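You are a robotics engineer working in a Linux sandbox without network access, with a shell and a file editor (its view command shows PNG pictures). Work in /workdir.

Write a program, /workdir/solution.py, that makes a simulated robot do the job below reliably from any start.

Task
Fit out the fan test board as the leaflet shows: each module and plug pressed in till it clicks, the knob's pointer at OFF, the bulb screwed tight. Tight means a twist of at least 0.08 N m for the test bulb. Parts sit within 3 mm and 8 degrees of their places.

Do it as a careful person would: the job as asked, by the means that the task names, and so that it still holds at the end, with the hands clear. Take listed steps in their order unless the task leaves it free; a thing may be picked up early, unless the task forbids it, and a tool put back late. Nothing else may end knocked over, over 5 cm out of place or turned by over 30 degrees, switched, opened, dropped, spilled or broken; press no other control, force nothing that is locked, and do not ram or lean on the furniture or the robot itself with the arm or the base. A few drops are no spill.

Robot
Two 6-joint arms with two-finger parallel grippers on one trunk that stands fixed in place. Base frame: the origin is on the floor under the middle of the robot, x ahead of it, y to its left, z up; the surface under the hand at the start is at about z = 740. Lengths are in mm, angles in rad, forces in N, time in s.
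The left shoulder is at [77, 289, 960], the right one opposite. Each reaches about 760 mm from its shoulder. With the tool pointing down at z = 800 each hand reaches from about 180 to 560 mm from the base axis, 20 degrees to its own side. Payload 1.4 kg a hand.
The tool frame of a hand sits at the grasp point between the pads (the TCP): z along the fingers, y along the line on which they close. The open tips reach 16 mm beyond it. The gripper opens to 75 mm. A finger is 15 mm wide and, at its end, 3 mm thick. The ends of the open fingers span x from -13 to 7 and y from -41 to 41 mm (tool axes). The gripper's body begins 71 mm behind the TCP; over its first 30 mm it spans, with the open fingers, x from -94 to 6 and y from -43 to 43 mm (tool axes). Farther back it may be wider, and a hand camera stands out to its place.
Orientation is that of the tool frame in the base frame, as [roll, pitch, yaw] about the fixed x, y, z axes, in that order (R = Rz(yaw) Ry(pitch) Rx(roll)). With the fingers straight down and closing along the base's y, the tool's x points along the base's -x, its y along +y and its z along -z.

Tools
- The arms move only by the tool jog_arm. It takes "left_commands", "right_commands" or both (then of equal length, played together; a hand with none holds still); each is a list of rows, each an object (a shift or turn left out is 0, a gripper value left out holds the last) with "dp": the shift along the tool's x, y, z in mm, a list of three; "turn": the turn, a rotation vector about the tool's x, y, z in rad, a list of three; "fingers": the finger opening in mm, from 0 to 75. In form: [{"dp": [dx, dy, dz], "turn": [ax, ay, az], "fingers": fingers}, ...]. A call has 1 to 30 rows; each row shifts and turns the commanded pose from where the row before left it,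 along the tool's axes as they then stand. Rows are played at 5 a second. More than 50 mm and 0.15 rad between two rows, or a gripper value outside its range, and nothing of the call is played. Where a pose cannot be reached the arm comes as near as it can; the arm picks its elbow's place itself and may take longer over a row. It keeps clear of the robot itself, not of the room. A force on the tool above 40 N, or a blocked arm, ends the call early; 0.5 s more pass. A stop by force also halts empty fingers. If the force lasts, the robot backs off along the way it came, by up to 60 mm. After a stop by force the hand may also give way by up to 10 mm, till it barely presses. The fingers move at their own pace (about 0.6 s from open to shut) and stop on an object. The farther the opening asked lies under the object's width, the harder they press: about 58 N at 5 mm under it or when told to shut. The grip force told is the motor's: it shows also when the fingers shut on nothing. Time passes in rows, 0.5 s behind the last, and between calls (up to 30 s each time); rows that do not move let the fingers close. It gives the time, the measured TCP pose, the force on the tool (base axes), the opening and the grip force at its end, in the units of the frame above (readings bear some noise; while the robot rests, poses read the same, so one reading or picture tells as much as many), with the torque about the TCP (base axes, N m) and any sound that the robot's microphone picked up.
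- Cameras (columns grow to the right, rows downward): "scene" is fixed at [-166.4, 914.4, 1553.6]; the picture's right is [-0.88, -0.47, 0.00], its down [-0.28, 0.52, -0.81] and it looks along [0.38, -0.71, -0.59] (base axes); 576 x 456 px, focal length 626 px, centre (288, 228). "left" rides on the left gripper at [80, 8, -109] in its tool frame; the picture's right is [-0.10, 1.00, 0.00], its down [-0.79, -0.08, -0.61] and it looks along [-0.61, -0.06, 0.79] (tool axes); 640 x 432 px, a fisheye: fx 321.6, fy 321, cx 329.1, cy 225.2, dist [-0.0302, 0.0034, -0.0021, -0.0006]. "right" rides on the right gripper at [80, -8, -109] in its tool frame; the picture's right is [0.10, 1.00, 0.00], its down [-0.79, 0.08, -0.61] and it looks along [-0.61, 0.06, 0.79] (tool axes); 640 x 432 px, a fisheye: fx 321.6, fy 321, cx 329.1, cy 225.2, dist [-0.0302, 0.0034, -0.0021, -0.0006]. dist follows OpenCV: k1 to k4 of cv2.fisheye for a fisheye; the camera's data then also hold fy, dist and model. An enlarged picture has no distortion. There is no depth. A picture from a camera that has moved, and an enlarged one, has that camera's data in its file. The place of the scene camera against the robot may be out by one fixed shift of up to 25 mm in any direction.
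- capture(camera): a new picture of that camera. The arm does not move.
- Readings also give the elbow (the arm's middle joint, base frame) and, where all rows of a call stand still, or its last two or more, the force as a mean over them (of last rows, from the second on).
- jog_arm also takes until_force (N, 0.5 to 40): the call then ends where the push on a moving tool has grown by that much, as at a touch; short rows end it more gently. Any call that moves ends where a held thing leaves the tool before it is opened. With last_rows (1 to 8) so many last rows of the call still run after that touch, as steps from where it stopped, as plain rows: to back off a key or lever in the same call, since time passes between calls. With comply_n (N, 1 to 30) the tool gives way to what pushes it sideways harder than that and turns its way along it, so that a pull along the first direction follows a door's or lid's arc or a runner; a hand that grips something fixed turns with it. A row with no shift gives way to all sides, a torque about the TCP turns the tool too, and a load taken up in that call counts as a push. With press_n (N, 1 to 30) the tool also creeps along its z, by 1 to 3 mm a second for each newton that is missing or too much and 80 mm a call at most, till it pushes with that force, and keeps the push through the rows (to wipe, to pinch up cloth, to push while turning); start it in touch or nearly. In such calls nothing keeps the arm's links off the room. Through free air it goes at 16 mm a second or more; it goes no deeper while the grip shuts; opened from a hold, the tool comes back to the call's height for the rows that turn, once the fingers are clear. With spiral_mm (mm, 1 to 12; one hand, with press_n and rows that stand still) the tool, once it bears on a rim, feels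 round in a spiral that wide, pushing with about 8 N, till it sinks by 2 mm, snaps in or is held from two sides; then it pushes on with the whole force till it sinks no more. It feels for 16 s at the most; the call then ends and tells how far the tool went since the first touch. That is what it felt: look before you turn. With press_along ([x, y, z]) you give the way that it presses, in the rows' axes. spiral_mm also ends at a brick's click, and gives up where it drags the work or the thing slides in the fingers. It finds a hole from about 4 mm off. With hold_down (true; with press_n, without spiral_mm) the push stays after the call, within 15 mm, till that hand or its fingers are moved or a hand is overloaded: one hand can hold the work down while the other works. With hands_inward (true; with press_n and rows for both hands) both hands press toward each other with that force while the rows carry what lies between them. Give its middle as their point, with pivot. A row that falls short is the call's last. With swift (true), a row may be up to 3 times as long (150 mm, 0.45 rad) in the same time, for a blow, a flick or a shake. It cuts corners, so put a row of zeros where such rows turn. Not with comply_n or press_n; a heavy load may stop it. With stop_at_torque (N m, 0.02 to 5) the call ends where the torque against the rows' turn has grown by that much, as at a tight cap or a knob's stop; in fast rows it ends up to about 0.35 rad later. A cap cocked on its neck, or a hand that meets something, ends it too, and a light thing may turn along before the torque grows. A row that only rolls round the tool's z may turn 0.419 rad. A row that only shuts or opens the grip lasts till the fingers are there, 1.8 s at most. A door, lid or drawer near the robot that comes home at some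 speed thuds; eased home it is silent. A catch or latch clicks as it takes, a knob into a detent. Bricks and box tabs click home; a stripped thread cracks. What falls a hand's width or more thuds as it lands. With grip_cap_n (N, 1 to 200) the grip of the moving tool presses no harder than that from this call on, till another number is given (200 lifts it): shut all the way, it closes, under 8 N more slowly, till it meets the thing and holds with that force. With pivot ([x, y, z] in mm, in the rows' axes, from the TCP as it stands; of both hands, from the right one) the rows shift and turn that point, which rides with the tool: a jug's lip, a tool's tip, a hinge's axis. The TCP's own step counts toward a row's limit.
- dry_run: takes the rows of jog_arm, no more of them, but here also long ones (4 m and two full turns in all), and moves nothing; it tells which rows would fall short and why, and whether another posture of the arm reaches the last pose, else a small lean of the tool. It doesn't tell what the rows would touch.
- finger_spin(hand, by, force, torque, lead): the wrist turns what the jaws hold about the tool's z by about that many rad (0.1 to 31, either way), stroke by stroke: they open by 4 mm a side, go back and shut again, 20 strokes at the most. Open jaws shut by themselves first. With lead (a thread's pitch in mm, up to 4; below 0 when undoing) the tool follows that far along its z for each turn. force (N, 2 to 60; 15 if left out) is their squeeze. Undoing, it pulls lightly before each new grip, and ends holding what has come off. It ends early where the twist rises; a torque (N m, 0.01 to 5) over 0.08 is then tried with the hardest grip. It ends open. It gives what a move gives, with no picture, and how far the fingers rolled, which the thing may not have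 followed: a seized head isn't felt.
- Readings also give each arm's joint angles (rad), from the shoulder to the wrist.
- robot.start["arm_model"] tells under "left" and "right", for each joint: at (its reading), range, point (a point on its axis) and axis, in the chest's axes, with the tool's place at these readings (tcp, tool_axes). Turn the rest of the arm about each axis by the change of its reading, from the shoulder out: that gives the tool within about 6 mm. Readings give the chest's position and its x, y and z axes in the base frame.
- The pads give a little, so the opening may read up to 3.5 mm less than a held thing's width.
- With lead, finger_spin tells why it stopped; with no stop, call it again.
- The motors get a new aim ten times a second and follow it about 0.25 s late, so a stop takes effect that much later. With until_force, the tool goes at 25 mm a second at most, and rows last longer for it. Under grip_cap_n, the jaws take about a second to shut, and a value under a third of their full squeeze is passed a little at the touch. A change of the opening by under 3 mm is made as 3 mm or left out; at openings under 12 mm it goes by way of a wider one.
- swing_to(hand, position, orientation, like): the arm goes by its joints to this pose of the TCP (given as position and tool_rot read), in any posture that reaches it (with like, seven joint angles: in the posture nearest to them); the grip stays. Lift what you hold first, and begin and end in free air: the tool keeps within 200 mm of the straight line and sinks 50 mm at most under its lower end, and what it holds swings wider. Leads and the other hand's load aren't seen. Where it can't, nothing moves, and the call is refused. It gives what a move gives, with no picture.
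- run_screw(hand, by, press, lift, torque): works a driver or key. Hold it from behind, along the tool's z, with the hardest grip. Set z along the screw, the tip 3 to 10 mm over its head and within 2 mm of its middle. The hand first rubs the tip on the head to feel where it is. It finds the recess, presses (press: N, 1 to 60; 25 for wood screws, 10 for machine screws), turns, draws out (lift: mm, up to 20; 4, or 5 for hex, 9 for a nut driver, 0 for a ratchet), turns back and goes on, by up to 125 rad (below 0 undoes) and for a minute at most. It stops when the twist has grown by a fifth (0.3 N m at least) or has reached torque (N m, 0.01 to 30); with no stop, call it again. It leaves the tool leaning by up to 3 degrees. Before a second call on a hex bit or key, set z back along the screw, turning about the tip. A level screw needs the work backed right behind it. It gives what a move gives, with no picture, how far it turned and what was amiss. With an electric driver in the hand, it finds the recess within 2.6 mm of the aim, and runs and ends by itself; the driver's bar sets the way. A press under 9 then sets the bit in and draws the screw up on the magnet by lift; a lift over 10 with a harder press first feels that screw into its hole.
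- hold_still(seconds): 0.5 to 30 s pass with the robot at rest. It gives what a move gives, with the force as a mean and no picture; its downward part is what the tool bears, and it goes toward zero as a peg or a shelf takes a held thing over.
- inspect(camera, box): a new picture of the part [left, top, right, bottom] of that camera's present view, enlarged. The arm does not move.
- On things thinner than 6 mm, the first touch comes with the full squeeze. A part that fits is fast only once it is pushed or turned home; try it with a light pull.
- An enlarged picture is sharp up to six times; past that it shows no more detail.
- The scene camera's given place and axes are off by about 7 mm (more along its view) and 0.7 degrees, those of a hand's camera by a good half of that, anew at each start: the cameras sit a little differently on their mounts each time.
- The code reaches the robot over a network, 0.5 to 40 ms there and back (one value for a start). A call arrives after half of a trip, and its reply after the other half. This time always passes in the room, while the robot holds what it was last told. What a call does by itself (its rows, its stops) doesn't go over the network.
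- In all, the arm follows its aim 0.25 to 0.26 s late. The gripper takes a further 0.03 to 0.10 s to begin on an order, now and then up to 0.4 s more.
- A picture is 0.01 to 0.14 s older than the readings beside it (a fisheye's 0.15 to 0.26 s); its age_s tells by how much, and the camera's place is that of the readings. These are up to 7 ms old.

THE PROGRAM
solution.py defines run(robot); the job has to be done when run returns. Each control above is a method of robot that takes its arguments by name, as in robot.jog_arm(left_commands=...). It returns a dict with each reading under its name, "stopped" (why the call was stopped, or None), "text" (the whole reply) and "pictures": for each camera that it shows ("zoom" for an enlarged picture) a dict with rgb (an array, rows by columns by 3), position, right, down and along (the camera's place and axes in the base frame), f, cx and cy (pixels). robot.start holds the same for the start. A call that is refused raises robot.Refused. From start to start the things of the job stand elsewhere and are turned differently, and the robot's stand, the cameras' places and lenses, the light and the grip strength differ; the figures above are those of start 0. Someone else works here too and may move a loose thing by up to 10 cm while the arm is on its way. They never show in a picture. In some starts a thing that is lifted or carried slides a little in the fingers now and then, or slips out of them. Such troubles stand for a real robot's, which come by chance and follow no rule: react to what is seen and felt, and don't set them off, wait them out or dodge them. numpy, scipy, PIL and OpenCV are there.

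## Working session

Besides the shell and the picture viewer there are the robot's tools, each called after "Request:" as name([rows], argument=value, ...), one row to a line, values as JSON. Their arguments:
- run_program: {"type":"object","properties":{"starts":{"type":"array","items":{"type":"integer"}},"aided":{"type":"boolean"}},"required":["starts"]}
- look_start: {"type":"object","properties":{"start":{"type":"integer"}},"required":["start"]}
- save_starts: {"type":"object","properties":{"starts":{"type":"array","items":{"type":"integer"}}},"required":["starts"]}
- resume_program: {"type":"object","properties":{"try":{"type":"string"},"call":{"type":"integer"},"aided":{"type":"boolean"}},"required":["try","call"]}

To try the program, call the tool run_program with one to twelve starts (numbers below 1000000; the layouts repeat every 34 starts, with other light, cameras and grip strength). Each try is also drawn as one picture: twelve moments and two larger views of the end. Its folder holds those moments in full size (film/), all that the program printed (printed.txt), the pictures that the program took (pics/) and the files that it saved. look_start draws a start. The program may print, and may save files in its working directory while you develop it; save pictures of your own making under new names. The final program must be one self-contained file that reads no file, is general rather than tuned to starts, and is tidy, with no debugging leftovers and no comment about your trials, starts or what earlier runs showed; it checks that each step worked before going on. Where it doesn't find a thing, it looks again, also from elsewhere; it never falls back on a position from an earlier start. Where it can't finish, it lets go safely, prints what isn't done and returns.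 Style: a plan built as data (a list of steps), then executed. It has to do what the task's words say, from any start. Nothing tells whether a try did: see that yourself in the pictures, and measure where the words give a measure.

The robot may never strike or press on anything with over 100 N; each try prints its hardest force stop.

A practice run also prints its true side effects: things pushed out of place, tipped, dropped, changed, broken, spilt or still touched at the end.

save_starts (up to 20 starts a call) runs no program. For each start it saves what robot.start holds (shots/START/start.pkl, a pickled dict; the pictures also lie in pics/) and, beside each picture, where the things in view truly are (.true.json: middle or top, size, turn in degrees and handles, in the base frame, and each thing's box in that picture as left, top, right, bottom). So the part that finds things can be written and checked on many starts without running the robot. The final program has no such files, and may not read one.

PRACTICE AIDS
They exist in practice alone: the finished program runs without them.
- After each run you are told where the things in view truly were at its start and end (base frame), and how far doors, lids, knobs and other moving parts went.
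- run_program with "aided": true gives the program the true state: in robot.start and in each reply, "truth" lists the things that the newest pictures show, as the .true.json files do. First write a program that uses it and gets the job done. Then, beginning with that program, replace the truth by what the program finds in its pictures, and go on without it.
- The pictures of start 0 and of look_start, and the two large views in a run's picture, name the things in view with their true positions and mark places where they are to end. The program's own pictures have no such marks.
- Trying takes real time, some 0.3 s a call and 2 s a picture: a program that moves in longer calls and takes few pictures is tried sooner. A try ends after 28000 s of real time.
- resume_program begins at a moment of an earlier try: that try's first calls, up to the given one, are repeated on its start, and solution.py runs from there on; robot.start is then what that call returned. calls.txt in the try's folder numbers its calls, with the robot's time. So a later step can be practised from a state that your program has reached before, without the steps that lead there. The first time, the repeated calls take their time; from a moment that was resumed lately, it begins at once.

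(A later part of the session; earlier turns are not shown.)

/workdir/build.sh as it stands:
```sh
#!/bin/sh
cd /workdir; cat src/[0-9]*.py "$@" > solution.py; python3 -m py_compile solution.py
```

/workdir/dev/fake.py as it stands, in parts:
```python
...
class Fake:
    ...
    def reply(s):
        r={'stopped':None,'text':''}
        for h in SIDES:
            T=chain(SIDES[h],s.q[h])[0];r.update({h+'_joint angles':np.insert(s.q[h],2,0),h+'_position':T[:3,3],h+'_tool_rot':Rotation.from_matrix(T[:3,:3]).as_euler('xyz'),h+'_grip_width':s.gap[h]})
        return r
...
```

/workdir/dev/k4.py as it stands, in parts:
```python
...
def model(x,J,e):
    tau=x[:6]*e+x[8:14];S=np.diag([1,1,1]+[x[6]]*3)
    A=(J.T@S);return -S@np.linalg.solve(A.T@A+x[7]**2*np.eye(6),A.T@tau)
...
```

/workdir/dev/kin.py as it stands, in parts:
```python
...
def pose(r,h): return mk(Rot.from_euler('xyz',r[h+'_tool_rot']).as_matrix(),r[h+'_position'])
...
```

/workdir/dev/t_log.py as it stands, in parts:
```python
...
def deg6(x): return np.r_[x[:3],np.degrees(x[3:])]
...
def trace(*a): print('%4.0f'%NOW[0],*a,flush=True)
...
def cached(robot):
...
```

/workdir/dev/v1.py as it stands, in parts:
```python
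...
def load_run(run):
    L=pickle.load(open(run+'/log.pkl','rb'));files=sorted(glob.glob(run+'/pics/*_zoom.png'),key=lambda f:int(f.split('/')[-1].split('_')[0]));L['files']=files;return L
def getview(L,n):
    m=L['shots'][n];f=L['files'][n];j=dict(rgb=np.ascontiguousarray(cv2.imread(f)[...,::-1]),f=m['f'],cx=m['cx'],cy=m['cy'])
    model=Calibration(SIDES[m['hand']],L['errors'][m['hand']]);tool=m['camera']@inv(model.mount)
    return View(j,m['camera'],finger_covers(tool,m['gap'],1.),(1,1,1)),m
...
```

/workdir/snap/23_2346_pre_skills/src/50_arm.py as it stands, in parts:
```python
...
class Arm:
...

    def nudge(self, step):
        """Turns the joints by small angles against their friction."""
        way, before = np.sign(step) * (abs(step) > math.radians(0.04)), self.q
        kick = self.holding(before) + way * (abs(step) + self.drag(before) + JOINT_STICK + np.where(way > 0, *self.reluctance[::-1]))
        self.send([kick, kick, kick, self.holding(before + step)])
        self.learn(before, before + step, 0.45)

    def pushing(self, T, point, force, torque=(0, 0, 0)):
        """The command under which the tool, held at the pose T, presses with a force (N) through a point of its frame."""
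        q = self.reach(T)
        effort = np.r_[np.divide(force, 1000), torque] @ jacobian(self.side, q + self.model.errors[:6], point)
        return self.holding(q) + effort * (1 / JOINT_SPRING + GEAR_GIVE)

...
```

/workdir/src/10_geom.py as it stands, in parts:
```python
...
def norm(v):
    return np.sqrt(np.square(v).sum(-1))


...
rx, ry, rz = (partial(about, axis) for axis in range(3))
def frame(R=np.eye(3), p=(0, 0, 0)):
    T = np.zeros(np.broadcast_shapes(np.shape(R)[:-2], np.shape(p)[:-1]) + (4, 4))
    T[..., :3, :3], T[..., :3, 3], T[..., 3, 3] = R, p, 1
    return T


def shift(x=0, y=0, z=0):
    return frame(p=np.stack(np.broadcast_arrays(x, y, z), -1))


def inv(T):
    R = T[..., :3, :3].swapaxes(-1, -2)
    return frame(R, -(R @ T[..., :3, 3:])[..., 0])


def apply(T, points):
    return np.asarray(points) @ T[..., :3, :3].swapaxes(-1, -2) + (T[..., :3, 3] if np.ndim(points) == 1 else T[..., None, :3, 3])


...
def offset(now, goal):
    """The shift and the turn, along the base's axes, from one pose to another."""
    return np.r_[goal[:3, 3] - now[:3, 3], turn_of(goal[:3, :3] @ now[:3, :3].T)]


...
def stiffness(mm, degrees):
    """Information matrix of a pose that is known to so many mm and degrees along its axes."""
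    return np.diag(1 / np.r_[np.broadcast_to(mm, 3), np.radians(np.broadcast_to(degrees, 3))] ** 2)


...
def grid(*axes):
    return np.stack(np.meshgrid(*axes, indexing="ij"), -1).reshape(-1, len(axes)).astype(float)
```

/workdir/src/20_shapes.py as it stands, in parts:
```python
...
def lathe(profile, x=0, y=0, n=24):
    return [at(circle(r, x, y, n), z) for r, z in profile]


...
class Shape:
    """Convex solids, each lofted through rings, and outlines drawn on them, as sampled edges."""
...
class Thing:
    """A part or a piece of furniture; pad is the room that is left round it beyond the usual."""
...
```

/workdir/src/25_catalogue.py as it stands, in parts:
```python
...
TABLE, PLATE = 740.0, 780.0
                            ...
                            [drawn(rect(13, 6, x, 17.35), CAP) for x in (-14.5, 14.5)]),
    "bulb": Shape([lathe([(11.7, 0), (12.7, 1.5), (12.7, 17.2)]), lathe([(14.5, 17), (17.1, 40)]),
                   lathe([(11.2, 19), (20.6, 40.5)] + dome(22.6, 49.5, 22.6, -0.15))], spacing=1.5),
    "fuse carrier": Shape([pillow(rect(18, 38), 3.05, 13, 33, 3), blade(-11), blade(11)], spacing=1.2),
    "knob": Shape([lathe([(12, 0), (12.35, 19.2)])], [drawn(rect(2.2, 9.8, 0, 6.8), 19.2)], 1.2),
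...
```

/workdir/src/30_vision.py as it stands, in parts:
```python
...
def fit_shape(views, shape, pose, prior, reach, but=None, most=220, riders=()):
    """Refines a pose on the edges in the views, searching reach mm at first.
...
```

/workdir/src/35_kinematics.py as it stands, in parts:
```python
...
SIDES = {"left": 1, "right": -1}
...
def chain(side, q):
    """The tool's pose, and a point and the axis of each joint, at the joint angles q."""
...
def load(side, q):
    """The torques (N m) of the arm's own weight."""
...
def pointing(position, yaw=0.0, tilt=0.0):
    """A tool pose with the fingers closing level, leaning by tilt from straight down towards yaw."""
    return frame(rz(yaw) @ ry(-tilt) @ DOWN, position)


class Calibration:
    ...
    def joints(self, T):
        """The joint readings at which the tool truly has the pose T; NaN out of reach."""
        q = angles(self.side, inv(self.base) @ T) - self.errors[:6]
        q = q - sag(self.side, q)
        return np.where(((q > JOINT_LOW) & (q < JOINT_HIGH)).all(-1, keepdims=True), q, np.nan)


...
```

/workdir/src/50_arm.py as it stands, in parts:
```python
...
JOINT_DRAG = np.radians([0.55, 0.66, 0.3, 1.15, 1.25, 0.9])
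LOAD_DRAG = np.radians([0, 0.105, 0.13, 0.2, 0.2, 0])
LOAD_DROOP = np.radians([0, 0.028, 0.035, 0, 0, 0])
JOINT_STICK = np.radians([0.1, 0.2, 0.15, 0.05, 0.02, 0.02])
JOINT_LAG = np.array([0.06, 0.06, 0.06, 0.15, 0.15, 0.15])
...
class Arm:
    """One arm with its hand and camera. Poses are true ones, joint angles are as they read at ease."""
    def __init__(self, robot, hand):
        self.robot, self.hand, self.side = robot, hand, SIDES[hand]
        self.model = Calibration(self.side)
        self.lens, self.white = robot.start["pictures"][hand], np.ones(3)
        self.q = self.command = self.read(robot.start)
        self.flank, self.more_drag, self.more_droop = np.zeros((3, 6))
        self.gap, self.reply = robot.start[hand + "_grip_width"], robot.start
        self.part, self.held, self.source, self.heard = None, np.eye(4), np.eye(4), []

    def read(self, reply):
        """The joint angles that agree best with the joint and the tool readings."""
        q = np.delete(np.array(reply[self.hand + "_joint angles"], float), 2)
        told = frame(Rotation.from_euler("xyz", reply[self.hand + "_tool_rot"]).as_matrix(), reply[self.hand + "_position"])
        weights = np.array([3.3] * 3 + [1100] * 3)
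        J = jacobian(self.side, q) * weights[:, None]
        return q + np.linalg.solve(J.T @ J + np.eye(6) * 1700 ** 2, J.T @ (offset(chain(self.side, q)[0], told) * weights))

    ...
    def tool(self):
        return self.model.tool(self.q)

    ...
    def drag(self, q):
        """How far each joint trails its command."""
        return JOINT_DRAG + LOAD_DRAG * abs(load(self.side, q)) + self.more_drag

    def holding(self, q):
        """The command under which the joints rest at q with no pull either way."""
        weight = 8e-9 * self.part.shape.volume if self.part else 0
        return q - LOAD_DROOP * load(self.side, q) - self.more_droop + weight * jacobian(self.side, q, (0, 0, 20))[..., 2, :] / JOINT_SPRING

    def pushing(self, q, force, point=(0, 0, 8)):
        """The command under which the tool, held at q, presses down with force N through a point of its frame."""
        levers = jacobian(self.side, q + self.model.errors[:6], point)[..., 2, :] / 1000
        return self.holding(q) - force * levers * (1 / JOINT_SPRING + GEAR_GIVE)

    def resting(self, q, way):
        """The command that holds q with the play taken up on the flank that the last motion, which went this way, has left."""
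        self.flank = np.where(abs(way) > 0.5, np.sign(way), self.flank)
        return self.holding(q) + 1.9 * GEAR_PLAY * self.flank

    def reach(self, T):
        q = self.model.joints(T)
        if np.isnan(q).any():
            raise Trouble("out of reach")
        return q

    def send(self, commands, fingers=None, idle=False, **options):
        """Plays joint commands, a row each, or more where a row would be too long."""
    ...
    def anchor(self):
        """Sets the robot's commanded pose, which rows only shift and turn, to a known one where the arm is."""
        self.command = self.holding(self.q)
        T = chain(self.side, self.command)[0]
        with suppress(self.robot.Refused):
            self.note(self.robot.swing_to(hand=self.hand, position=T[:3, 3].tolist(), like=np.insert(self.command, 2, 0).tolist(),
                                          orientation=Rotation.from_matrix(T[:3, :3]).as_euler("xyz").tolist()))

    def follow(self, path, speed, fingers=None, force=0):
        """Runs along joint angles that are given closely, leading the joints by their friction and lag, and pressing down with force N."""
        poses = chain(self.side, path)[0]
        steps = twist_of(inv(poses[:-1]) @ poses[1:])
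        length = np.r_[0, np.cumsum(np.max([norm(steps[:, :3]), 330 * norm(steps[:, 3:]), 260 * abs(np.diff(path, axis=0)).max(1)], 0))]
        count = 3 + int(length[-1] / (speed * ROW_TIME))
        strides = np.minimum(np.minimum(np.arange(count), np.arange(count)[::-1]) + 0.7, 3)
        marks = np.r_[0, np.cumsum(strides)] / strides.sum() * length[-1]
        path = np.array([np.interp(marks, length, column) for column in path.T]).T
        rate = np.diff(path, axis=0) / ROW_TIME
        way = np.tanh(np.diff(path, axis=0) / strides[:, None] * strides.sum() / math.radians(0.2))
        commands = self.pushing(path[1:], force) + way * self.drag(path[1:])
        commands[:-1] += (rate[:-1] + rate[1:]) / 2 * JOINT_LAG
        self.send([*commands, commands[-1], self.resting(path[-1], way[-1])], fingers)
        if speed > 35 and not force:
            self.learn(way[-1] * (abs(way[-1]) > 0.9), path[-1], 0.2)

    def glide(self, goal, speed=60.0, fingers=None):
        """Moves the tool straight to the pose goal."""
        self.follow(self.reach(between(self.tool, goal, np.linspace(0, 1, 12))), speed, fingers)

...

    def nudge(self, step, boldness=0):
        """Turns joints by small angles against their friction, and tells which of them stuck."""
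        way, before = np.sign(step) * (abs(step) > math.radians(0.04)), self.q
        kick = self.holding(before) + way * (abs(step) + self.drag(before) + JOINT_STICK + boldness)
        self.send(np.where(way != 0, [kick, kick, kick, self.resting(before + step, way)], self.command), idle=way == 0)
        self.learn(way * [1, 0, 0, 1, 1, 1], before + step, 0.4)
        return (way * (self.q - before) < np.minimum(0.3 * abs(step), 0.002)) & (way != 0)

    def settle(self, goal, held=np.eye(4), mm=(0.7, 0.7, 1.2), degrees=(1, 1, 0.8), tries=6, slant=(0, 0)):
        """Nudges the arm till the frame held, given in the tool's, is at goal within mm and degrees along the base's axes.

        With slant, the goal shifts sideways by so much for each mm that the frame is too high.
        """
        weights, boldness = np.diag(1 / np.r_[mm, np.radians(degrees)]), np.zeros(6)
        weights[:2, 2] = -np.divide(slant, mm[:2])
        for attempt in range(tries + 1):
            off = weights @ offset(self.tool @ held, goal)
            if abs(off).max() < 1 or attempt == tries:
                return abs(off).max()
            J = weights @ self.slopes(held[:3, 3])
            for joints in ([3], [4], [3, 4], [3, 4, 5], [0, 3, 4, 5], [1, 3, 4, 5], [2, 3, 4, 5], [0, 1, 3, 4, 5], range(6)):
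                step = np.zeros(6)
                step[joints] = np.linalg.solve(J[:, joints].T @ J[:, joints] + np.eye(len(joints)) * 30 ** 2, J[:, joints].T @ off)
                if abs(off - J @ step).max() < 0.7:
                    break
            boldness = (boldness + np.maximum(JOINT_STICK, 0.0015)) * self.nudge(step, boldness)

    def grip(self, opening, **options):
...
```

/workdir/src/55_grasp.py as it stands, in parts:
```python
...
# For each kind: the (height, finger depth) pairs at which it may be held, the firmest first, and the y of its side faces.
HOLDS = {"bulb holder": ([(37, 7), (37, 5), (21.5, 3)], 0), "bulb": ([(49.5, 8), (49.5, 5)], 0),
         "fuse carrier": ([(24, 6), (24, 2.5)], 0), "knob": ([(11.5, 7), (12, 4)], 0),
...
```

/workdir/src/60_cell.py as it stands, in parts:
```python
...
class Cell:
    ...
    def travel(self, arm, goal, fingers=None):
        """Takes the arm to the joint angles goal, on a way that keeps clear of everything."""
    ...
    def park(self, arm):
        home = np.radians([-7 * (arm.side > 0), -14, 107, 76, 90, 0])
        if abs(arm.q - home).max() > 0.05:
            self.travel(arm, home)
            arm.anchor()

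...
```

```bash
cd /workdir && ./snap.sh before_pulse && python3 - <<'EOF'
import re
p='src/25_catalogue.py';s=open(p).read()
a=s.index('    "bulb": Shape(');b=s.index('    "fuse carrier": Shape(')
s=s[:a]+'''    "bulb": Shape([lathe([(5, 0), (12.3, 4.6), (12.3, 19.7)], n=32), lathe([(14.6, 19.5), (15.5, 32)], n=32),
                   lathe([(13.4, 27), (21.2, 44), (22.3, 47.8), (22.2, 52), (20.9, 61.5), (19, 64.8), (16, 67.6), (8, 73), (3, 74.4)], n=32)],
                  spacing=1.5),
'''+s[b:]
open(p,'w').write(s)
p='src/55_grasp.py';s=open(p).read()
s=s.replace('"bulb": ([(49.5, 8), (49.5, 5)], 0)','"bulb": ([(50.5, 8), (50.5, 5)], 0)');open(p,'w').write(s)
p='src/50_arm.py';s=open(p).read()
s=s.replace('JOINT_STICK = np.radians([0.1, 0.2, 0.15, 0.05, 0.02, 0.02])','JOINT_STICK = np.radians([0.25, 0.2, 0.15, 0.75, 0.6, 0.6])\nNUDGE_GAIN = np.array([0.42, 1, 1, 0.38, 0.45, 0.45])')
s=s.replace('''        self.flank, self.more_drag, self.more_droop = np.zeros((3, 6))
''','''        self.flank, self.more_drag, self.more_droop = np.zeros((3, 6))
        self.stick = np.array([JOINT_STICK, JOINT_STICK])
''')
s=s.replace('''        return JOINT_DRAG + LOAD_DRAG * abs(load(self.side, q)) + self.more_drag
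''','''        return JOINT_DRAG + LOAD_DRAG * abs(load(self.side, q))
''')
s=s.replace("way * self.drag(path[1:])","way * (self.drag(path[1:]) + self.more_drag)")
a=s.index('    def nudge(');b=s.index('    def settle(')
s=s[:a]+'''    def nudge(self, step):
        """Turns joints by small angles against their friction: shoulder and elbow by a steady pull, the others by a pulse."""
        way, before = np.sign(step) * (abs(step) > math.radians(0.04)), self.q
        entries, steady = ((way > 0) * 1, np.arange(6)), (way != 0) & (NUDGE_GAIN == 1)
        kick = self.holding(before) + way * (self.drag(before) + self.stick[entries] + abs(step) / NUDGE_GAIN)
        pull, kick = np.where(steady, kick, self.resting(before, 0 * way)), np.where(way != 0, kick, self.resting(before, 0 * way))
        self.send([pull] * 2 * steady.any() + [kick] + [self.resting(before + way * abs(step), way)] * 2, idle=way == 0)
        moved = way * (self.q - before)
        lesson = np.clip(0.5 * (abs(step) - moved) / NUDGE_GAIN + 0.002 * (moved < 0.0006), -0.006, 0.006)
        self.stick[entries] = np.clip(self.stick[entries] + abs(way) * lesson, JOINT_STICK - 0.01, JOINT_STICK + 0.018)

'''+s[b:]
s=s.replace("weights, boldness = np.diag(1 / np.r_[mm, np.radians(degrees)]), np.zeros(6)","weights = np.diag(1 / np.r_[mm, np.radians(degrees)])")
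s=s.replace("            boldness = (boldness + np.maximum(JOINT_STICK, 0.0015)) * self.nudge(step, boldness)\n","            self.nudge(step)\n")
open(p,'w').write(s)
EOF
cat > dev/t_x7.py <<'EOF'


_nudge=Arm.nudge
def nudge(arm,step):
    q=arm.q;_nudge(arm,step);trace('   nudge',np.degrees(step),np.degrees(arm.q-q))
Arm.nudge=nudge
def main(robot):
    cell=cached(robot)
    for a in cell.arms: a.anchor()
    arm=cell.arms[0];cell.park(cell.arms[1])
    for (X,Y),yaw,tilt in (((0,0),-.3,0),((-125,0),0,.65),((140,0),-.5,.5),((0,0),1.2,.6)):
        T=pointing(apply(cell.board,[X,Y,16]),yaw,tilt);T[2,3]+=-(apply(T,[6.5,0,16])[2]-PLATE) if tilt else 0
        if np.isnan(arm.model.joints(T)).any(): trace('unreach');continue
        cell.travel(arm,arm.reach(shift(z=30)@T),0)
        for n in range(5):
            goal=shift(*cell.rng.uniform(-2,2,2),28)@T;t=NOW[0];w=arm.settle(goal,mm=(.35,.35,2.2),degrees=(1.5,1.5,.6),tries=8);trace('settle %.1f in %.0f s'%(w,NOW[0]-t))
        arm.glide(shift(z=-2)@T,30);q=arm.q
        try:
            for f in range(6,42,3):
                c=arm.pushing(q,f,(0,0,16));arm.send([c,c]);r=arm.read(arm.reply)
                trace('F',f,arm.reply['left_wrist_force'],'tool off',deg6(offset(chain(1,r)[0],chain(1,c)[0])).round(),'%.0f'%norm(offset(chain(1,r)[0],chain(1,c)[0])[:3]),'joints',np.degrees(c-r).round(1),'slid',offset(arm.model.tool(q),arm.tool)[:3].round(1))
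        except Trouble as e: trace(e,'joints',np.degrees(c-r).round(1),'%.0f'%norm(offset(chain(1,r)[0],chain(1,c)[0])[:3]))
        arm.send([arm.holding(arm.q)]);arm.glide(shift(z=30)@arm.tool)
EOF
./build.sh dev/t_log.py dev/t_x7.py && python3 -c "import solution"
```

```text
(no output)
```

Request:
run_program(starts=[8])

```text
start 8: the program crashed; ended at 8 s after 5 calls; force stops 0; side effects: none; picture: runs/018_start8/film.png
truly, at the start (base frame, mm): bulb holder middle [456.0, 224.0, 763.0], turned 103.0 degrees; capacitor socket middle [357.0, 203.0, 753.0], turned -102.0 degrees; two-pin socket middle [277.0, -361.0, 753.0], turned 97.0 degrees; three-pin socket middle [286.0, 327.0, 753.0], turned -37.0 degrees; main switch middle [372.0, 90.0, 755.0], turned -26.0 degrees; fuse base middle [558.0, 245.0, 753.0], turned 1.0 degrees; pilot lamp middle [253.0, -69.0, 756.0], turned -62.0 degrees; rocker switch middle [281.0, 36.0, 755.0], turned -87.0 degrees; rocker switch middle [343.0, -125.0, 755.0], turned 53.0 degrees; rocker switch middle [363.0, 18.0, 755.0], turned -167.0 degrees; fan regulator middle [361.0, 300.0, 759.0], turned -8.0 degrees; test bulb middle [517.0, -287.0, 782.0], turned -87.0 degrees; fuse carrier middle [579.0, 65.0, 749.0], turned -169.0 degrees; regulator knob middle [298.0, -15.0, 749.0], turned 157.0 degrees; test capacitor middle [372.0, -329.0, 752.0], turned -165.0 degrees; test capacitor middle [534.0, -349.0, 752.0], turned 118.0 degrees
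truly, at the end (base frame, mm): bulb holder middle [456.0, 224.0, 763.0], turned 103.0 degrees; capacitor socket middle [357.0, 203.0, 753.0], turned -102.0 degrees; two-pin socket middle [277.0, -361.0, 753.0], turned 97.0 degrees; three-pin socket middle [286.0, 327.0, 753.0], turned -37.0 degrees; main switch middle [372.0, 90.0, 755.0], turned -26.0 degrees; fuse base middle [558.0, 245.0, 753.0], turned 1.0 degrees; pilot lamp middle [253.0, -69.0, 756.0], turned -62.0 degrees; rocker switch middle [281.0, 36.0, 755.0], turned -87.0 degrees; rocker switch middle [343.0, -125.0, 755.0], turned 53.0 degrees; rocker switch middle [363.0, 18.0, 755.0], turned -167.0 degrees; fan regulator middle [361.0, 300.0, 759.0], turned -8.0 degrees; test bulb middle [517.0, -287.0, 782.0], turned -87.0 degrees; fuse carrier middle [579.0, 65.0, 749.0], turned -169.0 degrees; regulator knob middle [298.0, -15.0, 749.0], turned 157.0 degrees; test capacitor middle [372.0, -329.0, 752.0], turned -165.0 degrees; test capacitor middle [534.0, -349.0, 752.0], turned 118.0 degrees
   5 unreach
cpu 0.445759273
Traceback (most recent call last):
  File "solution.py", line 1590, in run
    try: main(robot)
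         ~~~~^^^^^^^
  File "solution.py", line 1609, in main
    goal=shift(*cell.rng.uniform(-2,2,2),28)@T;t=NOW[0];w=arm.settle(goal,mm=(.35,.35,2.2),degrees=(1.5,1.5,.6),tries=8);trace('settle %.1f in %.0f s'%(w,NOW[0]-t))
                                                          ~~~~~~~~~~^^^^^^^^^^^^^^^^^^^^^^^^^^^^^^^^^^^^^^^^^^^^^^^^^^^^
  File "solution.py", line 1041, in settle
    self.nudge(step)
    ~~~~~~~~~~^^^^^^
  File "solution.py", line 1598, in nudge
    q=arm.q;_nudge(arm,step);trace('   nudge',np.degrees(step),np.degrees(arm.q-q))
            ~~~~~~^^^^^^^^^^
  File "solution.py", line 1019, in nudge
    self.send([pull] * 2 * steady.any() + [kick] + [self.resting(before + way * abs(step), way)] * 2, idle=way == 0)
              ~~~~~~~~~~~^~~~~~~~~~~~~~
TypeError: can't multiply sequence by non-int of type 'numpy.bool'
```

```bash
cd /workdir && sed -i 's/\[pull\] \* 2 \* steady.any() +/[pull] * (2 if steady.any() else 0) +/' src/50_arm.py && sed -i 's/(((0,0),-.3,0),/(((-40,0),-.3,0.05),/' dev/t_x7.py && ./build.sh dev/t_log.py dev/t_x7.py && python3 -c "import solution"
```

```text
(no output)
```

Request:
run_program(starts=[8])

```text
start 8: the program ran to its end; ended at 113 s after 92 calls; force stops 0; side effects: none; picture: runs/019_start8/film.png
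truly, at the start (base frame, mm): bulb holder middle [456.0, 224.0, 763.0], turned 103.0 degrees; capacitor socket middle [357.0, 203.0, 753.0], turned -102.0 degrees; two-pin socket middle [277.0, -361.0, 753.0], turned 97.0 degrees; three-pin socket middle [286.0, 327.0, 753.0], turned -37.0 degrees; main switch middle [372.0, 90.0, 755.0], turned -26.0 degrees; fuse base middle [558.0, 245.0, 753.0], turned 1.0 degrees; pilot lamp middle [253.0, -69.0, 756.0], turned -62.0 degrees; rocker switch middle [281.0, 36.0, 755.0], turned -87.0 degrees; rocker switch middle [343.0, -125.0, 755.0], turned 53.0 degrees; rocker switch middle [363.0, 18.0, 755.0], turned -167.0 degrees; fan regulator middle [361.0, 300.0, 759.0], turned -8.0 degrees; test bulb middle [517.0, -287.0, 782.0], turned -87.0 degrees; fuse carrier middle [579.0, 65.0, 749.0], turned -169.0 degrees; regulator knob middle [298.0, -15.0, 749.0], turned 157.0 degrees; test capacitor middle [372.0, -329.0, 752.0], turned -165.0 degrees; test capacitor middle [534.0, -349.0, 752.0], turned 118.0 degrees
truly, at the end (base frame, mm): bulb holder middle [456.0, 224.0, 763.0], turned 103.0 degrees; capacitor socket middle [357.0, 203.0, 753.0], turned -102.0 degrees; two-pin socket middle [277.0, -361.0, 753.0], turned 97.0 degrees; three-pin socket middle [286.0, 327.0, 753.0], turned -37.0 degrees; main switch middle [372.0, 90.0, 755.0], turned -26.0 degrees; fuse base middle [558.0, 245.0, 753.0], turned 1.0 degrees; pilot lamp middle [253.0, -69.0, 756.0], turned -62.0 degrees; rocker switch middle [281.0, 36.0, 755.0], turned -87.0 degrees; rocker switch middle [343.0, -125.0, 755.0], turned 53.0 degrees; rocker switch middle [363.0, 18.0, 755.0], turned -167.0 degrees; fan regulator middle [361.0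, 300.0, 759.0], turned -8.0 degrees; test bulb middle [517.0, -287.0, 782.0], turned -87.0 degrees; fuse carrier middle [579.0, 65.0, 749.0], turned -169.0 degrees; regulator knob middle [298.0, -15.0, 749.0], turned 157.0 degrees; test capacitor middle [372.0, -329.0, 752.0], turned -165.0 degrees; test capacitor middle [534.0, -349.0, 752.0], turned 118.0 degrees
   1.23  0.    0.82  0.03 -0.12]
  83    nudge [ 0.    0.    0.   -0.26  0.    0.  ] [ 0.    0.    0.   -0.52  0.    0.  ]
  84    nudge [0.   0.   0.   0.26 0.   0.  ] [0.   0.   0.   0.41 0.   0.  ]
  85    nudge [ 0.    0.    0.   -0.15  0.    0.  ] [ 0.  0.  0. -0.  0.  0.]
  86    nudge [ 0.    0.    0.   -0.15  0.    0.  ] [ 0.    0.    0.   -0.31  0.    0.  ]
  88    nudge [0.   0.   0.   0.16 0.   0.  ] [ 0.    0.   -0.35  0.12  0.    0.  ]
  89    nudge [0.   0.   0.   0.4  0.12 0.  ] [ 0.    0.    0.    0.28 -0.    0.  ]
  90    nudge [0.   0.   0.   0.13 0.12 0.  ] [ 0.18  0.    0.   -0.1   0.36  0.  ]
  90 settle 4.2 in 9 s
  91    nudge [-0.19  0.    0.    0.72 -0.24 -0.03] [-0.06  0.    0.    1.23 -0.25  0.  ]
  92    nudge [ 0.    0.    0.   -0.5   0.49  0.  ] [ 0.    0.    0.   -0.53  0.55  0.  ]
  92 settle 0.6 in 2 s
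  93    nudge [ 0.    0.    0.   -0.67 -0.24  0.  ] [ 0.    0.    0.   -1.12 -0.44  0.  ]
  94    nudge [0.   0.   0.   0.44 0.21 0.  ] [0.   0.   0.   0.41 0.15 0.  ]
  94 settle 0.7 in 2 s
  95    nudge [ 0.    0.    0.    0.34 -0.52  0.  ] [ 0.    0.    0.    0.55 -0.41  0.  ]
  96    nudge [ 0.    0.    0.   -0.21 -0.11  0.  ] [ 0.    0.    0.   -0.13 -0.22  0.  ]
  98    nudge [ 0.    0.    0.   -0.08  0.    0.  ] [ 0.    0.    0.   -0.41  0.    0.  ]
  99    nudge [0.   0.   0.   0.32 0.   0.  ] [0.   0.   0.21 0.09 0.   0.  ]
  99 settle 0.7 in 4 s
 100    nudge [ 0.    0.    0.   -0.33  1.12  0.  ] [ 0.    0.   -0.19 -0.06  1.21  0.  ]
 101    nudge [ 0.    0.    0.   -0.08  0.    0.  ] [ 0.    0.    0.   -0.13  0.    0.  ]
 101 settle 0.7 in 2 s
 104 F 6 [1.5, -1.9, 5.1] tool off [-17.  17. -31.   4.   5.  -0.] 39 joints [-0.1  2.2  1.2  2.8 -0.4  0. ] slid [-1.1 -1.   0.3]
 105 F 9 [6.5, -6.6, 10.1] tool off [-26.  27. -47.   7.   7.  -0.] 60 joints [-0.1  3.6  1.5  4.5 -0.5  0. ] slid [-1.  -1.   0.6]
 106 F 12 [-3.8, 4.1, 9.8] tool off [-35.  37. -62.   9.   9.  -0.] 80 joints [-0.2  4.8  2.3  5.6 -0.7  0. ] slid [-2.9 -1.8  0.3]
 107 F 15 [-0.9, 0.6, 12.1] tool off [-46.  47. -76.  11.  12.   0.] 100 joints [-0.2  6.1  2.9  7.  -0.8  0.1] slid [-3.2 -1.6 -0. ]
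 108 F 18 [-4.0, 5.6, 16.4] tool off [-57.  57. -89.  13.  14.  -0.] 120 joints [-0.1  7.3  3.7  8.4 -1.   0.1] slid [-2.4 -0.8  0. ]
 110 the left arm was stopped: stopped in row 2 (left hand): the arm was blocked (hand on something outside); the commanded pose is now the measured one joints [-0.1  8.6  4.4  9.8 -1.2  0.1] 141
 113 unreach
cpu 0.955258083
```

```bash
cd /workdir && grep -v nudge runs/019_start8/printed.txt | cut -c1-200; grep nudge runs/019_start8/printed.txt | head -50
```

```text
   9 settle 0.7 in 2 s
  19 settle 0.9 in 10 s
  26 settle 0.9 in 7 s
  27 settle 0.8 in 2 s
  28 settle 0.9 in 1 s
  32 F 6 [-2.0, 1.8, 3.9] tool off [ -2.   2. -16.   1.   1.  -0.] 16 joints [ 0.   1.6  0.6 -1.2  0.3 -0.1] slid [ 0.1  0.6 -0.1]
  33 F 9 [-3.1, 1.6, 7.0] tool off [ -5.   4. -26.   1.   2.  -0.] 27 joints [-0.1  2.6  1.1 -1.7  0.4 -0.1] slid [-0.5 -0.5 -0.1]
  34 F 12 [-4.1, 1.6, 9.7] tool off [ -7.   6. -36.   2.   2.  -0.] 37 joints [ 0.   3.6  1.5 -2.3  0.7 -0.1] slid [ 0.1  0.6 -0. ]
  35 F 15 [0.8, -0.7, 13.3] tool off [-10.   9. -46.   2.   3.  -0.] 47 joints [-0.   4.6  2.  -2.9  0.8 -0.1] slid [-0.7 -0.4  0.2]
  36 F 18 [-5.8, 3.3, 16.6] tool off [-13.  11. -55.   3.   3.  -0.] 58 joints [-0.   5.6  2.5 -3.5  1.  -0.1] slid [-0.6 -0.4  0.2]
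  36 F 21 [5.0, -2.4, 21.2] tool off [-16.  13. -65.   4.   4.  -0.] 68 joints [-0.   6.7  2.6 -3.9  1.2 -0.2] slid [-0.6 -0.4  0.3]
  37 F 24 [-2.0, 1.4, 22.6] tool off [-19.  16. -74.   4.   5.  -0.] 78 joints [-0.1  7.7  3.1 -4.5  1.3 -0.2] slid [-0.9 -0.7  0.2]
  38 F 27 [0.3, -0.1, 25.1] tool off [-22.  19. -83.   5.   5.  -0.] 88 joints [-0.1  8.7  3.4 -5.1  1.5 -0.2] slid [-1.8 -1.5  0.3]
  39 F 30 [-0.6, 0.1, 28.2] tool off [-25.  20. -92.   5.   6.  -0.] 97 joints [-0.   9.7  3.7 -5.7  1.8 -0.2] slid [-2.4 -0.  -0.8]
  41 the left arm was stopped: stopped in row 2 (left hand): the arm was blocked (hand on something outside); the commanded pose is now the measured one joints [-0.  10.7  4.1 -6.3  2.  -0.2] 108
  50 settle 0.2 in 3 s
  55 settle 0.7 in 4 s
  58 settle 0.7 in 3 s
  60 settle 0.7 in 2 s
  64 settle 0.5 in 3 s
  67 F 6 [1.9, -1.3, 5.0] tool off [-26.   8. -23.   2.   6.  -0.] 36 joints [ 0.1  1.7  1.   3.8 -0.7 -0. ] slid [0.4 0.6 0.5]
  68 F 9 [0.8, -0.5, 6.3] tool off [-40.  14. -34.   3.  10.  -1.] 55 joints [ 0.   2.6  1.7  5.7 -1.1  0. ] slid [ 0.2 -0.2  0.3]
  69 F 12 [-0.8, 0.3, 10.3] tool off [-55.  18. -44.   4.  13.  -1.] 73 joints [ 0.   3.4  2.3  7.5 -1.4 -0. ] slid [-0.1  0.4 -0.1]
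  70 F 15 [-1.2, 0.5, 13.5] tool off [-69.  24. -53.   5.  16.  -1.] 90 joints [-0.1  4.4  2.9  9.2 -1.8 -0. ] slid [-1.2 -0.9 -0.3]
  71 F 18 [1.0, -1.0, 16.0] tool off [-85.  29. -61.   6.  19.  -1.] 109 joints [-0.1  5.4  3.5 11.1 -2.3  0.1] slid [-1.1 -0.6 -0.1]
  72 F 21 [-1.0, 0.8, 19.6] tool off [-100.   35.  -68.    7.   22.   -1.] 126 joints [-0.1  6.2  4.1 13.1 -2.6  0.1] slid [-1.4 -1.  -0.5]
  74 the left arm was stopped: stopped in row 2 (left hand): the arm was blocked (hand on something outside); the commanded pose is now the measured one joints [-0.1  7.2  4.7 15.  -3.   0.1] 145
  90 settle 4.2 in 9 s
  92 settle 0.6 in 2 s
  94 settle 0.7 in 2 s
  99 settle 0.7 in 4 s
 101 settle 0.7 in 2 s
 104 F 6 [1.5, -1.9, 5.1] tool off [-17.  17. -31.   4.   5.  -0.] 39 joints [-0.1  2.2  1.2  2.8 -0.4  0. ] slid [-1.1 -1.   0.3]
 105 F 9 [6.5, -6.6, 10.1] tool off [-26.  27. -47.   7.   7.  -0.] 60 joints [-0.1  3.6  1.5  4.5 -0.5  0. ] slid [-1.  -1.   0.6]
 106 F 12 [-3.8, 4.1, 9.8] tool off [-35.  37. -62.   9.   9.  -0.] 80 joints [-0.2  4.8  2.3  5.6 -0.7  0. ] slid [-2.9 -1.8  0.3]
 107 F 15 [-0.9, 0.6, 12.1] tool off [-46.  47. -76.  11.  12.   0.] 100 joints [-0.2  6.1  2.9  7.  -0.8  0.1] slid [-3.2 -1.6 -0. ]
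 108 F 18 [-4.0, 5.6, 16.4] tool off [-57.  57. -89.  13.  14.  -0.] 120 joints [-0.1  7.3  3.7  8.4 -1.   0.1] slid [-2.4 -0.8  0. ]
 110 the left arm was stopped: stopped in row 2 (left hand): the arm was blocked (hand on something outside); the commanded pose is now the measured one joints [-0.1  8.6  4.4  9.8 -1.2  0.1] 141
 113 unreach
cpu 0.955258083
   9    nudge [ 0.    0.44  0.    0.05  0.3  -0.01] [0.   0.37 0.   0.16 0.19 0.  ]
  10    nudge [ 0.    0.    0.   -0.36 -1.09  0.  ] [ 0.    0.    0.   -0.28 -1.24  0.  ]
  11    nudge [ 0.    0.    0.   -0.1   0.13  0.  ] [-0.15  0.    0.   -0.12  0.17  0.  ]
  12    nudge [0.33 0.   0.   0.01 0.52 0.2 ] [0.65 0.   0.38 0.   0.54 0.43]
  13    nudge [ 0.    0.    0.   -0.36  0.93  0.  ] [ 0.    0.    0.   -0.61  0.95  0.  ]
  15    nudge [0.   0.   0.   0.21 0.   0.  ] [ 0.    0.   -0.85  0.62  0.    0.  ]
  16    nudge [0.   0.29 0.   0.3  0.02 0.04] [ 0.    0.9  -0.21  0.22  0.    0.1 ]
  18    nudge [ 0.   -0.48  0.    0.3  -0.01 -0.06] [ 0.   -0.69  0.51  0.04  0.   -0.14]
  19    nudge [ 0.    0.    0.   -0.18  0.    0.  ] [ 0.    0.    0.   -0.28  0.    0.  ]
  20    nudge [-0.53  0.    0.    0.35 -0.28 -0.39] [-1.08  0.    0.    0.63 -0.34 -0.4 ]
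  21    nudge [ 0.45  0.    0.   -0.25 -0.22 -0.09] [ 0.67  0.    0.   -0.01 -0.08 -0.1 ]
  22    nudge [ 0.    0.    0.   -0.25  0.46  0.  ] [ 0.    0.   -0.82  0.02  0.52  0.  ]
  24    nudge [ 0.    0.38  0.    0.32 -0.    0.14] [0.   0.21 0.   0.04 0.   0.22]
  25    nudge [0.   0.   0.   0.39 0.   0.  ] [0.   0.   0.18 0.65 0.   0.  ]
  26    nudge [ 0.    0.    0.   -0.39  0.    0.  ] [ 0.    0.    0.62 -1.08  0.    0.  ]
  27    nudge [ 0.   -0.24  0.    0.13 -0.25 -0.04] [ 0.   -0.24  0.    0.08 -0.14 -0.12]
  28    nudge [ 0.    0.    0.    0.   -0.48  0.  ] [ 0.    0.    0.    0.   -0.62  0.  ]
  48    nudge [ 0.    0.    0.   -0.12 -0.33  0.  ] [ 0.    0.    0.    0.   -0.44  0.  ]
  49    nudge [ 0.    0.    0.   -0.13  0.1   0.  ] [ 0.    0.    0.   -0.02  0.1   0.  ]
  50    nudge [ 0.    0.    0.   -0.11  0.    0.  ] [ 0.    0.    0.   -0.12  0.    0.  ]
  52    nudge [ 0.    0.    0.    0.31 -0.1   0.  ] [ 0.    0.    0.    0.21 -0.09  0.  ]
  53    nudge [0.  0.  0.  0.1 0.  0. ] [0.   0.   0.   0.22 0.   0.  ]
  54    nudge [ 0.    0.    0.   -0.11  0.    0.  ] [ 0.    0.    0.   -0.43  0.    0.  ]
  55    nudge [0.   0.   0.   0.31 0.   0.  ] [0.   0.   0.   0.25 0.   0.  ]
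  56    nudge [ 0.    0.    0.   -0.44  0.19  0.  ] [ 0.    0.    0.   -0.23  0.45  0.  ]
  57    nudge [ 0.    0.    0.   -0.22 -0.25  0.  ] [ 0.    0.    0.   -0.29 -0.1   0.  ]
  58    nudge [ 0.    0.    0.    0.   -0.14  0.  ] [ 0.    0.    0.    0.   -0.14  0.  ]
  59    nudge [ 0.    0.    0.    0.   -0.16  0.  ] [-0.15  0.    0.    0.   -0.24  0.  ]
  60    nudge [ 0.    0.    0.    0.   -0.32  0.  ] [ 0.    0.    0.    0.   -0.39  0.  ]
  62    nudge [0.   0.   0.   0.66 0.42 0.  ] [0.   0.   0.   1.01 0.54 0.  ]
  63    nudge [ 0.    0.    0.   -0.33 -0.12  0.  ] [ 0.    0.    0.   -0.43 -0.01  0.  ]
  64    nudge [ 0.    0.    0.    0.08 -0.11  0.  ] [ 0.    0.    0.    0.12 -0.13  0.  ]
  82    nudge [ 0.    1.1   0.    0.63  0.23 -0.15] [ 0.    1.23  0.    0.82  0.03 -0.12]
  83    nudge [ 0.    0.    0.   -0.26  0.    0.  ] [ 0.    0.    0.   -0.52  0.    0.  ]
  84    nudge [0.   0.   0.   0.26 0.   0.  ] [0.   0.   0.   0.41 0.   0.  ]
  85    nudge [ 0.    0.    0.   -0.15  0.    0.  ] [ 0.  0.  0. -0.  0.  0.]
  86    nudge [ 0.    0.    0.   -0.15  0.    0.  ] [ 0.    0.    0.   -0.31  0.    0.  ]
  88    nudge [0.   0.   0.   0.16 0.   0.  ] [ 0.    0.   -0.35  0.12  0.    0.  ]
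  89    nudge [0.   0.   0.   0.4  0.12 0.  ] [ 0.    0.    0.    0.28 -0.    0.  ]
  90    nudge [0.   0.   0.   0.13 0.12 0.  ] [ 0.18  0.    0.   -0.1   0.36  0.  ]
  91    nudge [-0.19  0.    0.    0.72 -0.24 -0.03] [-0.06  0.    0.    1.23 -0.25  0.  ]
  92    nudge [ 0.    0.    0.   -0.5   0.49  0.  ] [ 0.    0.    0.   -0.53  0.55  0.  ]
  93    nudge [ 0.    0.    0.   -0.67 -0.24  0.  ] [ 0.    0.    0.   -1.12 -0.44  0.  ]
  94    nudge [0.   0.   0.   0.44 0.21 0.  ] [0.   0.   0.   0.41 0.15 0.  ]
  95    nudge [ 0.    0.    0.    0.34 -0.52  0.  ] [ 0.    0.    0.    0.55 -0.41  0.  ]
  96    nudge [ 0.    0.    0.   -0.21 -0.11  0.  ] [ 0.    0.    0.   -0.13 -0.22  0.  ]
  98    nudge [ 0.    0.    0.   -0.08  0.    0.  ] [ 0.    0.    0.   -0.41  0.    0.  ]
  99    nudge [0.   0.   0.   0.32 0.   0.  ] [0.   0.   0.21 0.09 0.   0.  ]
 100    nudge [ 0.    0.    0.   -0.33  1.12  0.  ] [ 0.    0.   -0.19 -0.06  1.21  0.  ]
 101    nudge [ 0.    0.    0.   -0.08  0.    0.  ] [ 0.    0.    0.   -0.13  0.    0.  ]
```

```bash
cd /workdir && cat > dev/j6.py <<'EOF'
from dev.lib import *
rows=[]
for run in ('014_start8','016_start8','016_start0','019_start8'):
    L=pickle.load(open(f'runs/{run}/log.pkl','rb'));C=L['calls']
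    for n,c in enumerate(C):
        h=c['hand'];s=SIDES[h];q=np.delete(np.array(c['reply'][h+'_joint angles']),2);cmd=np.array(c['cmd']);cmd=cmd[-1] if cmd.ndim>1 else cmd
        bl=bool(c['reply'].get('stopped'))
        if bl:
            p=[np.array(C[m]['cmd']) for m in(n-2,n-1)];cmd=p[1]+(p[1]-p[0]);q=np.delete(np.array(C[n-1]['reply'][h+'_joint angles']),2)
        A,B=chain(s,q)[0],chain(s,cmd)[0]
        if norm(offset(A,B)[:3])>95: 
            d=[norm(apply(A,[x,0,z])-apply(B,[x,0,z])) for x,z in((0,0),(-44,0),(-44,-60),(-44,-100),(-44,-166))]
            print(run,'BLOCK' if bl else 'ok   ',np.degrees(cmd-q).round(1),np.round(d),'z %.0f'%offset(A,B)[2],'rot %.0f'%np.degrees(norm(offset(A,B)[3:])),'cmd z %.0f'%B[2,3])
EOF
python3 -m dev.j6
```

```text
Traceback (most recent call last):
  File "<frozen runpy>", line 203, in _run_module_as_main
  File "<frozen runpy>", line 88, in _run_code
  File "/workdir/dev/j6.py", line 10, in <module>
    A,B=chain(s,q)[0],chain(s,cmd)[0]
                      ~~~~~^^^^^^^
  File "/workdir/src/35_kinematics.py", line 13, in chain
    R1 = rz(-side * q[..., 0])
                    ~^^^^^^^^
IndexError: index 0 is out of bounds for axis 0 with size 0
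```

```bash
cd /workdir && sed -i "s/^        bl=bool/        if cmd.shape!=(6,): continue\n        bl=bool/; s/p=\[np.array(C\[m\]\['cmd'\]) for/p=[np.array(C[m]['cmd']).reshape(-1,6)[-1] for/" dev/j6.py && python3 -m dev.j6
```

```text
014_start8 ok    [-0.1  7.8  4.4  2.7  0.8  0.1] [ 98. 106.  96.  90.  82.] z -74 rot 15 cmd z 732
014_start8 ok    [-0.1  9.   3.7  4.   4.5  0. ] [114. 119. 108. 102.  95.] z -88 rot 17 cmd z 707
014_start8 ok    [-0.2  8.2  4.3  2.5  0.6 -0. ] [102. 109. 100.  94.  88.] z -79 rot 15 cmd z 718
014_start8 ok    [-0.1  7.4  3.3  4.3 -1.2  0. ] [ 99. 104.  94.  89.  81.] z -78 rot 15 cmd z 723
014_start8 ok    [-0.2  6.9  4.1  6.   9.7 -0.1] [115. 117. 102.  92.  78.] z -85 rot 19 cmd z 715
016_start8 BLOCK [-0.4 10.3  4.6 12.5 -5.8 -0.2] [169. 176. 154. 141. 121.] z -122 rot 28 cmd z 680
019_start8 ok    [-0.   9.7  3.7 -5.7  1.8 -0.2] [ 97. 102. 100.  99.  98.] z -92 rot 8 cmd z 700
019_start8 BLOCK [-0.  10.7  4.1 -6.3  2.  -0.2] [108. 114. 112. 110. 109.] z -101 rot 9 cmd z 691
019_start8 ok    [-0.1  5.3  3.5 11.1 -2.3  0.1] [108. 111.  92.  79.  59.] z -61 rot 20 cmd z 731
019_start8 ok    [-0.1  6.2  4.1 13.  -2.6  0.1] [126. 129. 107.  92.  69.] z -68 rot 23 cmd z 724
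019_start8 BLOCK [-0.1  7.2  4.7 15.  -3.   0.1] [144. 148. 122. 105.  79.] z -75 rot 27 cmd z 717
019_start8 ok    [-0.2  6.   2.9  7.  -0.8  0.1] [100. 106.  93.  85.  73.] z -75 rot 16 cmd z 722
019_start8 ok    [-0.1  7.3  3.7  8.4 -1.   0.1] [121. 128. 113. 103.  89.] z -89 rot 19 cmd z 708
019_start8 BLOCK [-0.1  8.6  4.4  9.8 -1.2  0.1] [141. 150. 132. 121. 105.] z -103 rot 23 cmd z 695
```

```bash
cd /workdir
S=330 R=60 python3 -m dev.v2 runs/016_start0 bulb 63 116 189 200 209 2>&1 | tail; python3 - <<'EOF'
import sys;sys.argv=['x']
from dev.v1 import *
L=load_run('runs/016_start0');seat=L['board']@shift(-104,35,0)
for n,m in enumerate(L['shots']):
    if m['time']>55:
        v,m=getview(L,n);things=[Thing(*p) for p in m['parts']];part=[p for p in things if p.kind=='bulb'][0];v.covers=[(p,.4) for p in things]
        f=max((fit_shape([v],part.shape,part.pose@shift(z=50)@frame(rx(a)@ry(b))@shift(z=-50),stiffness(6,8),4,but=part) for a,b in grid([-.12,0,.12],[-.12,0,.12])),key=lambda f:f.score)
        P=inv(seat)@f.pose;print(round(m['time']),'%.2f'%f.score,'foot',P[:3,3].round(1),'tilt',np.degrees(P[:2,2]).round(1),'sd',np.sqrt(np.diag(np.linalg.inv(f.information+stiffness(6,8))))[[0,1,2]].round(2))
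EOF
```

```text
8 left [640 640] 0.60
17 left [640 640] 0.63
18 right [640 640] 0.58
37 left [640 640] 0.63
38 right [640 640] 0.57
39 left [640 640] 0.60
40 left [640 640] 0.67
59 0.63 foot [ 0.2 -2.  46.7] tilt [-0.3  2.9] sd [0.56 0.54 0.21]
63 0.61 foot [ 2.4 -4.5 33.9] tilt [-1.5  6.1] sd [0.6  0.58 0.22]
71 0.66 foot [ 1.4 -2.8 31.3] tilt [-1.1  4.6] sd [0.58 0.57 0.21]
81 0.56 foot [-0.2 -0.4 24. ] tilt [-0.5  2.8] sd [0.98 0.92 0.2 ]
83 0.64 foot [ 0.5 -3.3 31.6] tilt [-0.7  4. ] sd [0.61 0.58 0.23]
94 0.57 foot [-0.2 -1.9 24.6] tilt [0.2 4. ] sd [0.86 0.66 0.21]
100 0.66 foot [ 0.9 -3.8 32.6] tilt [-0.2  4.7] sd [0.63 0.52 0.23]
100 0.58 foot [ 4.3 -2.8 33.9] tilt [-0.8  3.5] sd [0.61 0.56 0.26]
110 0.68 foot [-0.   1.2 31.5] tilt [-1.1  1.4] sd [0.62 0.45 0.19]
110 0.59 foot [ 3.8  1.3 33.3] tilt [-1.2  0.3] sd [0.62 0.55 0.26]
116 0.63 foot [ 0.4  1.9 30.3] tilt [0.3 0.9] sd [0.58 0.5  0.2 ]
116 0.59 foot [ 2.8  1.2 31.8] tilt [-0.6 -0.1] sd [0.58 0.57 0.28]
126 0.67 foot [ 1.   1.1 32.5] tilt [-0.8  0.5] sd [0.56 0.55 0.2 ]
126 0.59 foot [ 4.4  1.7 33.8] tilt [-1.1 -0. ] sd [0.6  0.55 0.25]
132 0.62 foot [-0.7  2.9 32.8] tilt [-0.5  0.2] sd [0.6  0.49 0.2 ]
132 0.58 foot [ 2.   2.8 34.2] tilt [-0.7 -0.3] sd [0.61 0.55 0.27]
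138 0.69 foot [ 0.6 -0.1 30.9] tilt [-0.7 -0.5] sd [0.61 0.45 0.19]
138 0.57 foot [ 2.5  0.5 31.3] tilt [-1.3 -0.4] sd [0.6  0.56 0.28]
142 0.63 foot [ 1.8  0.3 31.9] tilt [-0.7  1.2] sd [0.57 0.53 0.2 ]
142 0.58 foot [ 4.7  0.7 33.2] tilt [-1.6  0. ] sd [0.6  0.58 0.25]
148 0.62 foot [ 0.9  2.6 32.7] tilt [-0.3  0.6] sd [0.57 0.56 0.2 ]
148 0.61 foot [ 3.6  2.4 34.2] tilt [-0.8 -0.3] sd [0.6  0.54 0.26]
158 0.62 foot [ 1.4  1.  30.8] tilt [-0.6  1.1] sd [0.58 0.49 0.2 ]
158 0.59 foot [ 4.3  0.9 32.1] tilt [-1.4  0.4] sd [0.68 0.44 0.26]
164 0.67 foot [ 0.2  0.4 30.3] tilt [-0.1  0.3] sd [0.55 0.53 0.2 ]
164 0.58 foot [ 2.6  1.1 31.2] tilt [-0.3 -0.1] sd [0.58 0.53 0.28]
168 0.63 foot [ 1.1  1.2 30.8] tilt [-0.5  0.5] sd [0.56 0.52 0.2 ]
168 0.58 foot [ 4.   1.4 32. ] tilt [-0.9 -0.2] sd [0.67 0.47 0.29]
178 0.68 foot [ 0.8  0.4 31.4] tilt [-0.9  0.9] sd [0.56 0.54 0.2 ]
178 0.59 foot [ 3.5  1.2 32.4] tilt [-1.1  0.2] sd [0.61 0.56 0.27]
189 0.65 foot [ 1.1 -0.3 32.4] tilt [-0.1  0.3] sd [0.55 0.54 0.2 ]
189 0.59 foot [ 3.7  0.9 32.9] tilt [-0.5  0.2] sd [0.66 0.47 0.28]
200 0.62 foot [-0.2  0.7 18.1] tilt [ 0.5 -4.8] sd [1.83 1.15 0.26]
209 0.68 foot [ 1.3  0.8 18.1] tilt [-4.5 -3.1] sd [1.66 1.01 0.24]
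218 0.28 foot [-5.5  4.4 23.4] tilt [  8.3 -11.6] sd [1.33 0.95 0.33]
240 0.36 foot [-5.3  6.9 17. ] tilt [  5.7 -14.3] sd [1.16 0.87 0.39]
```

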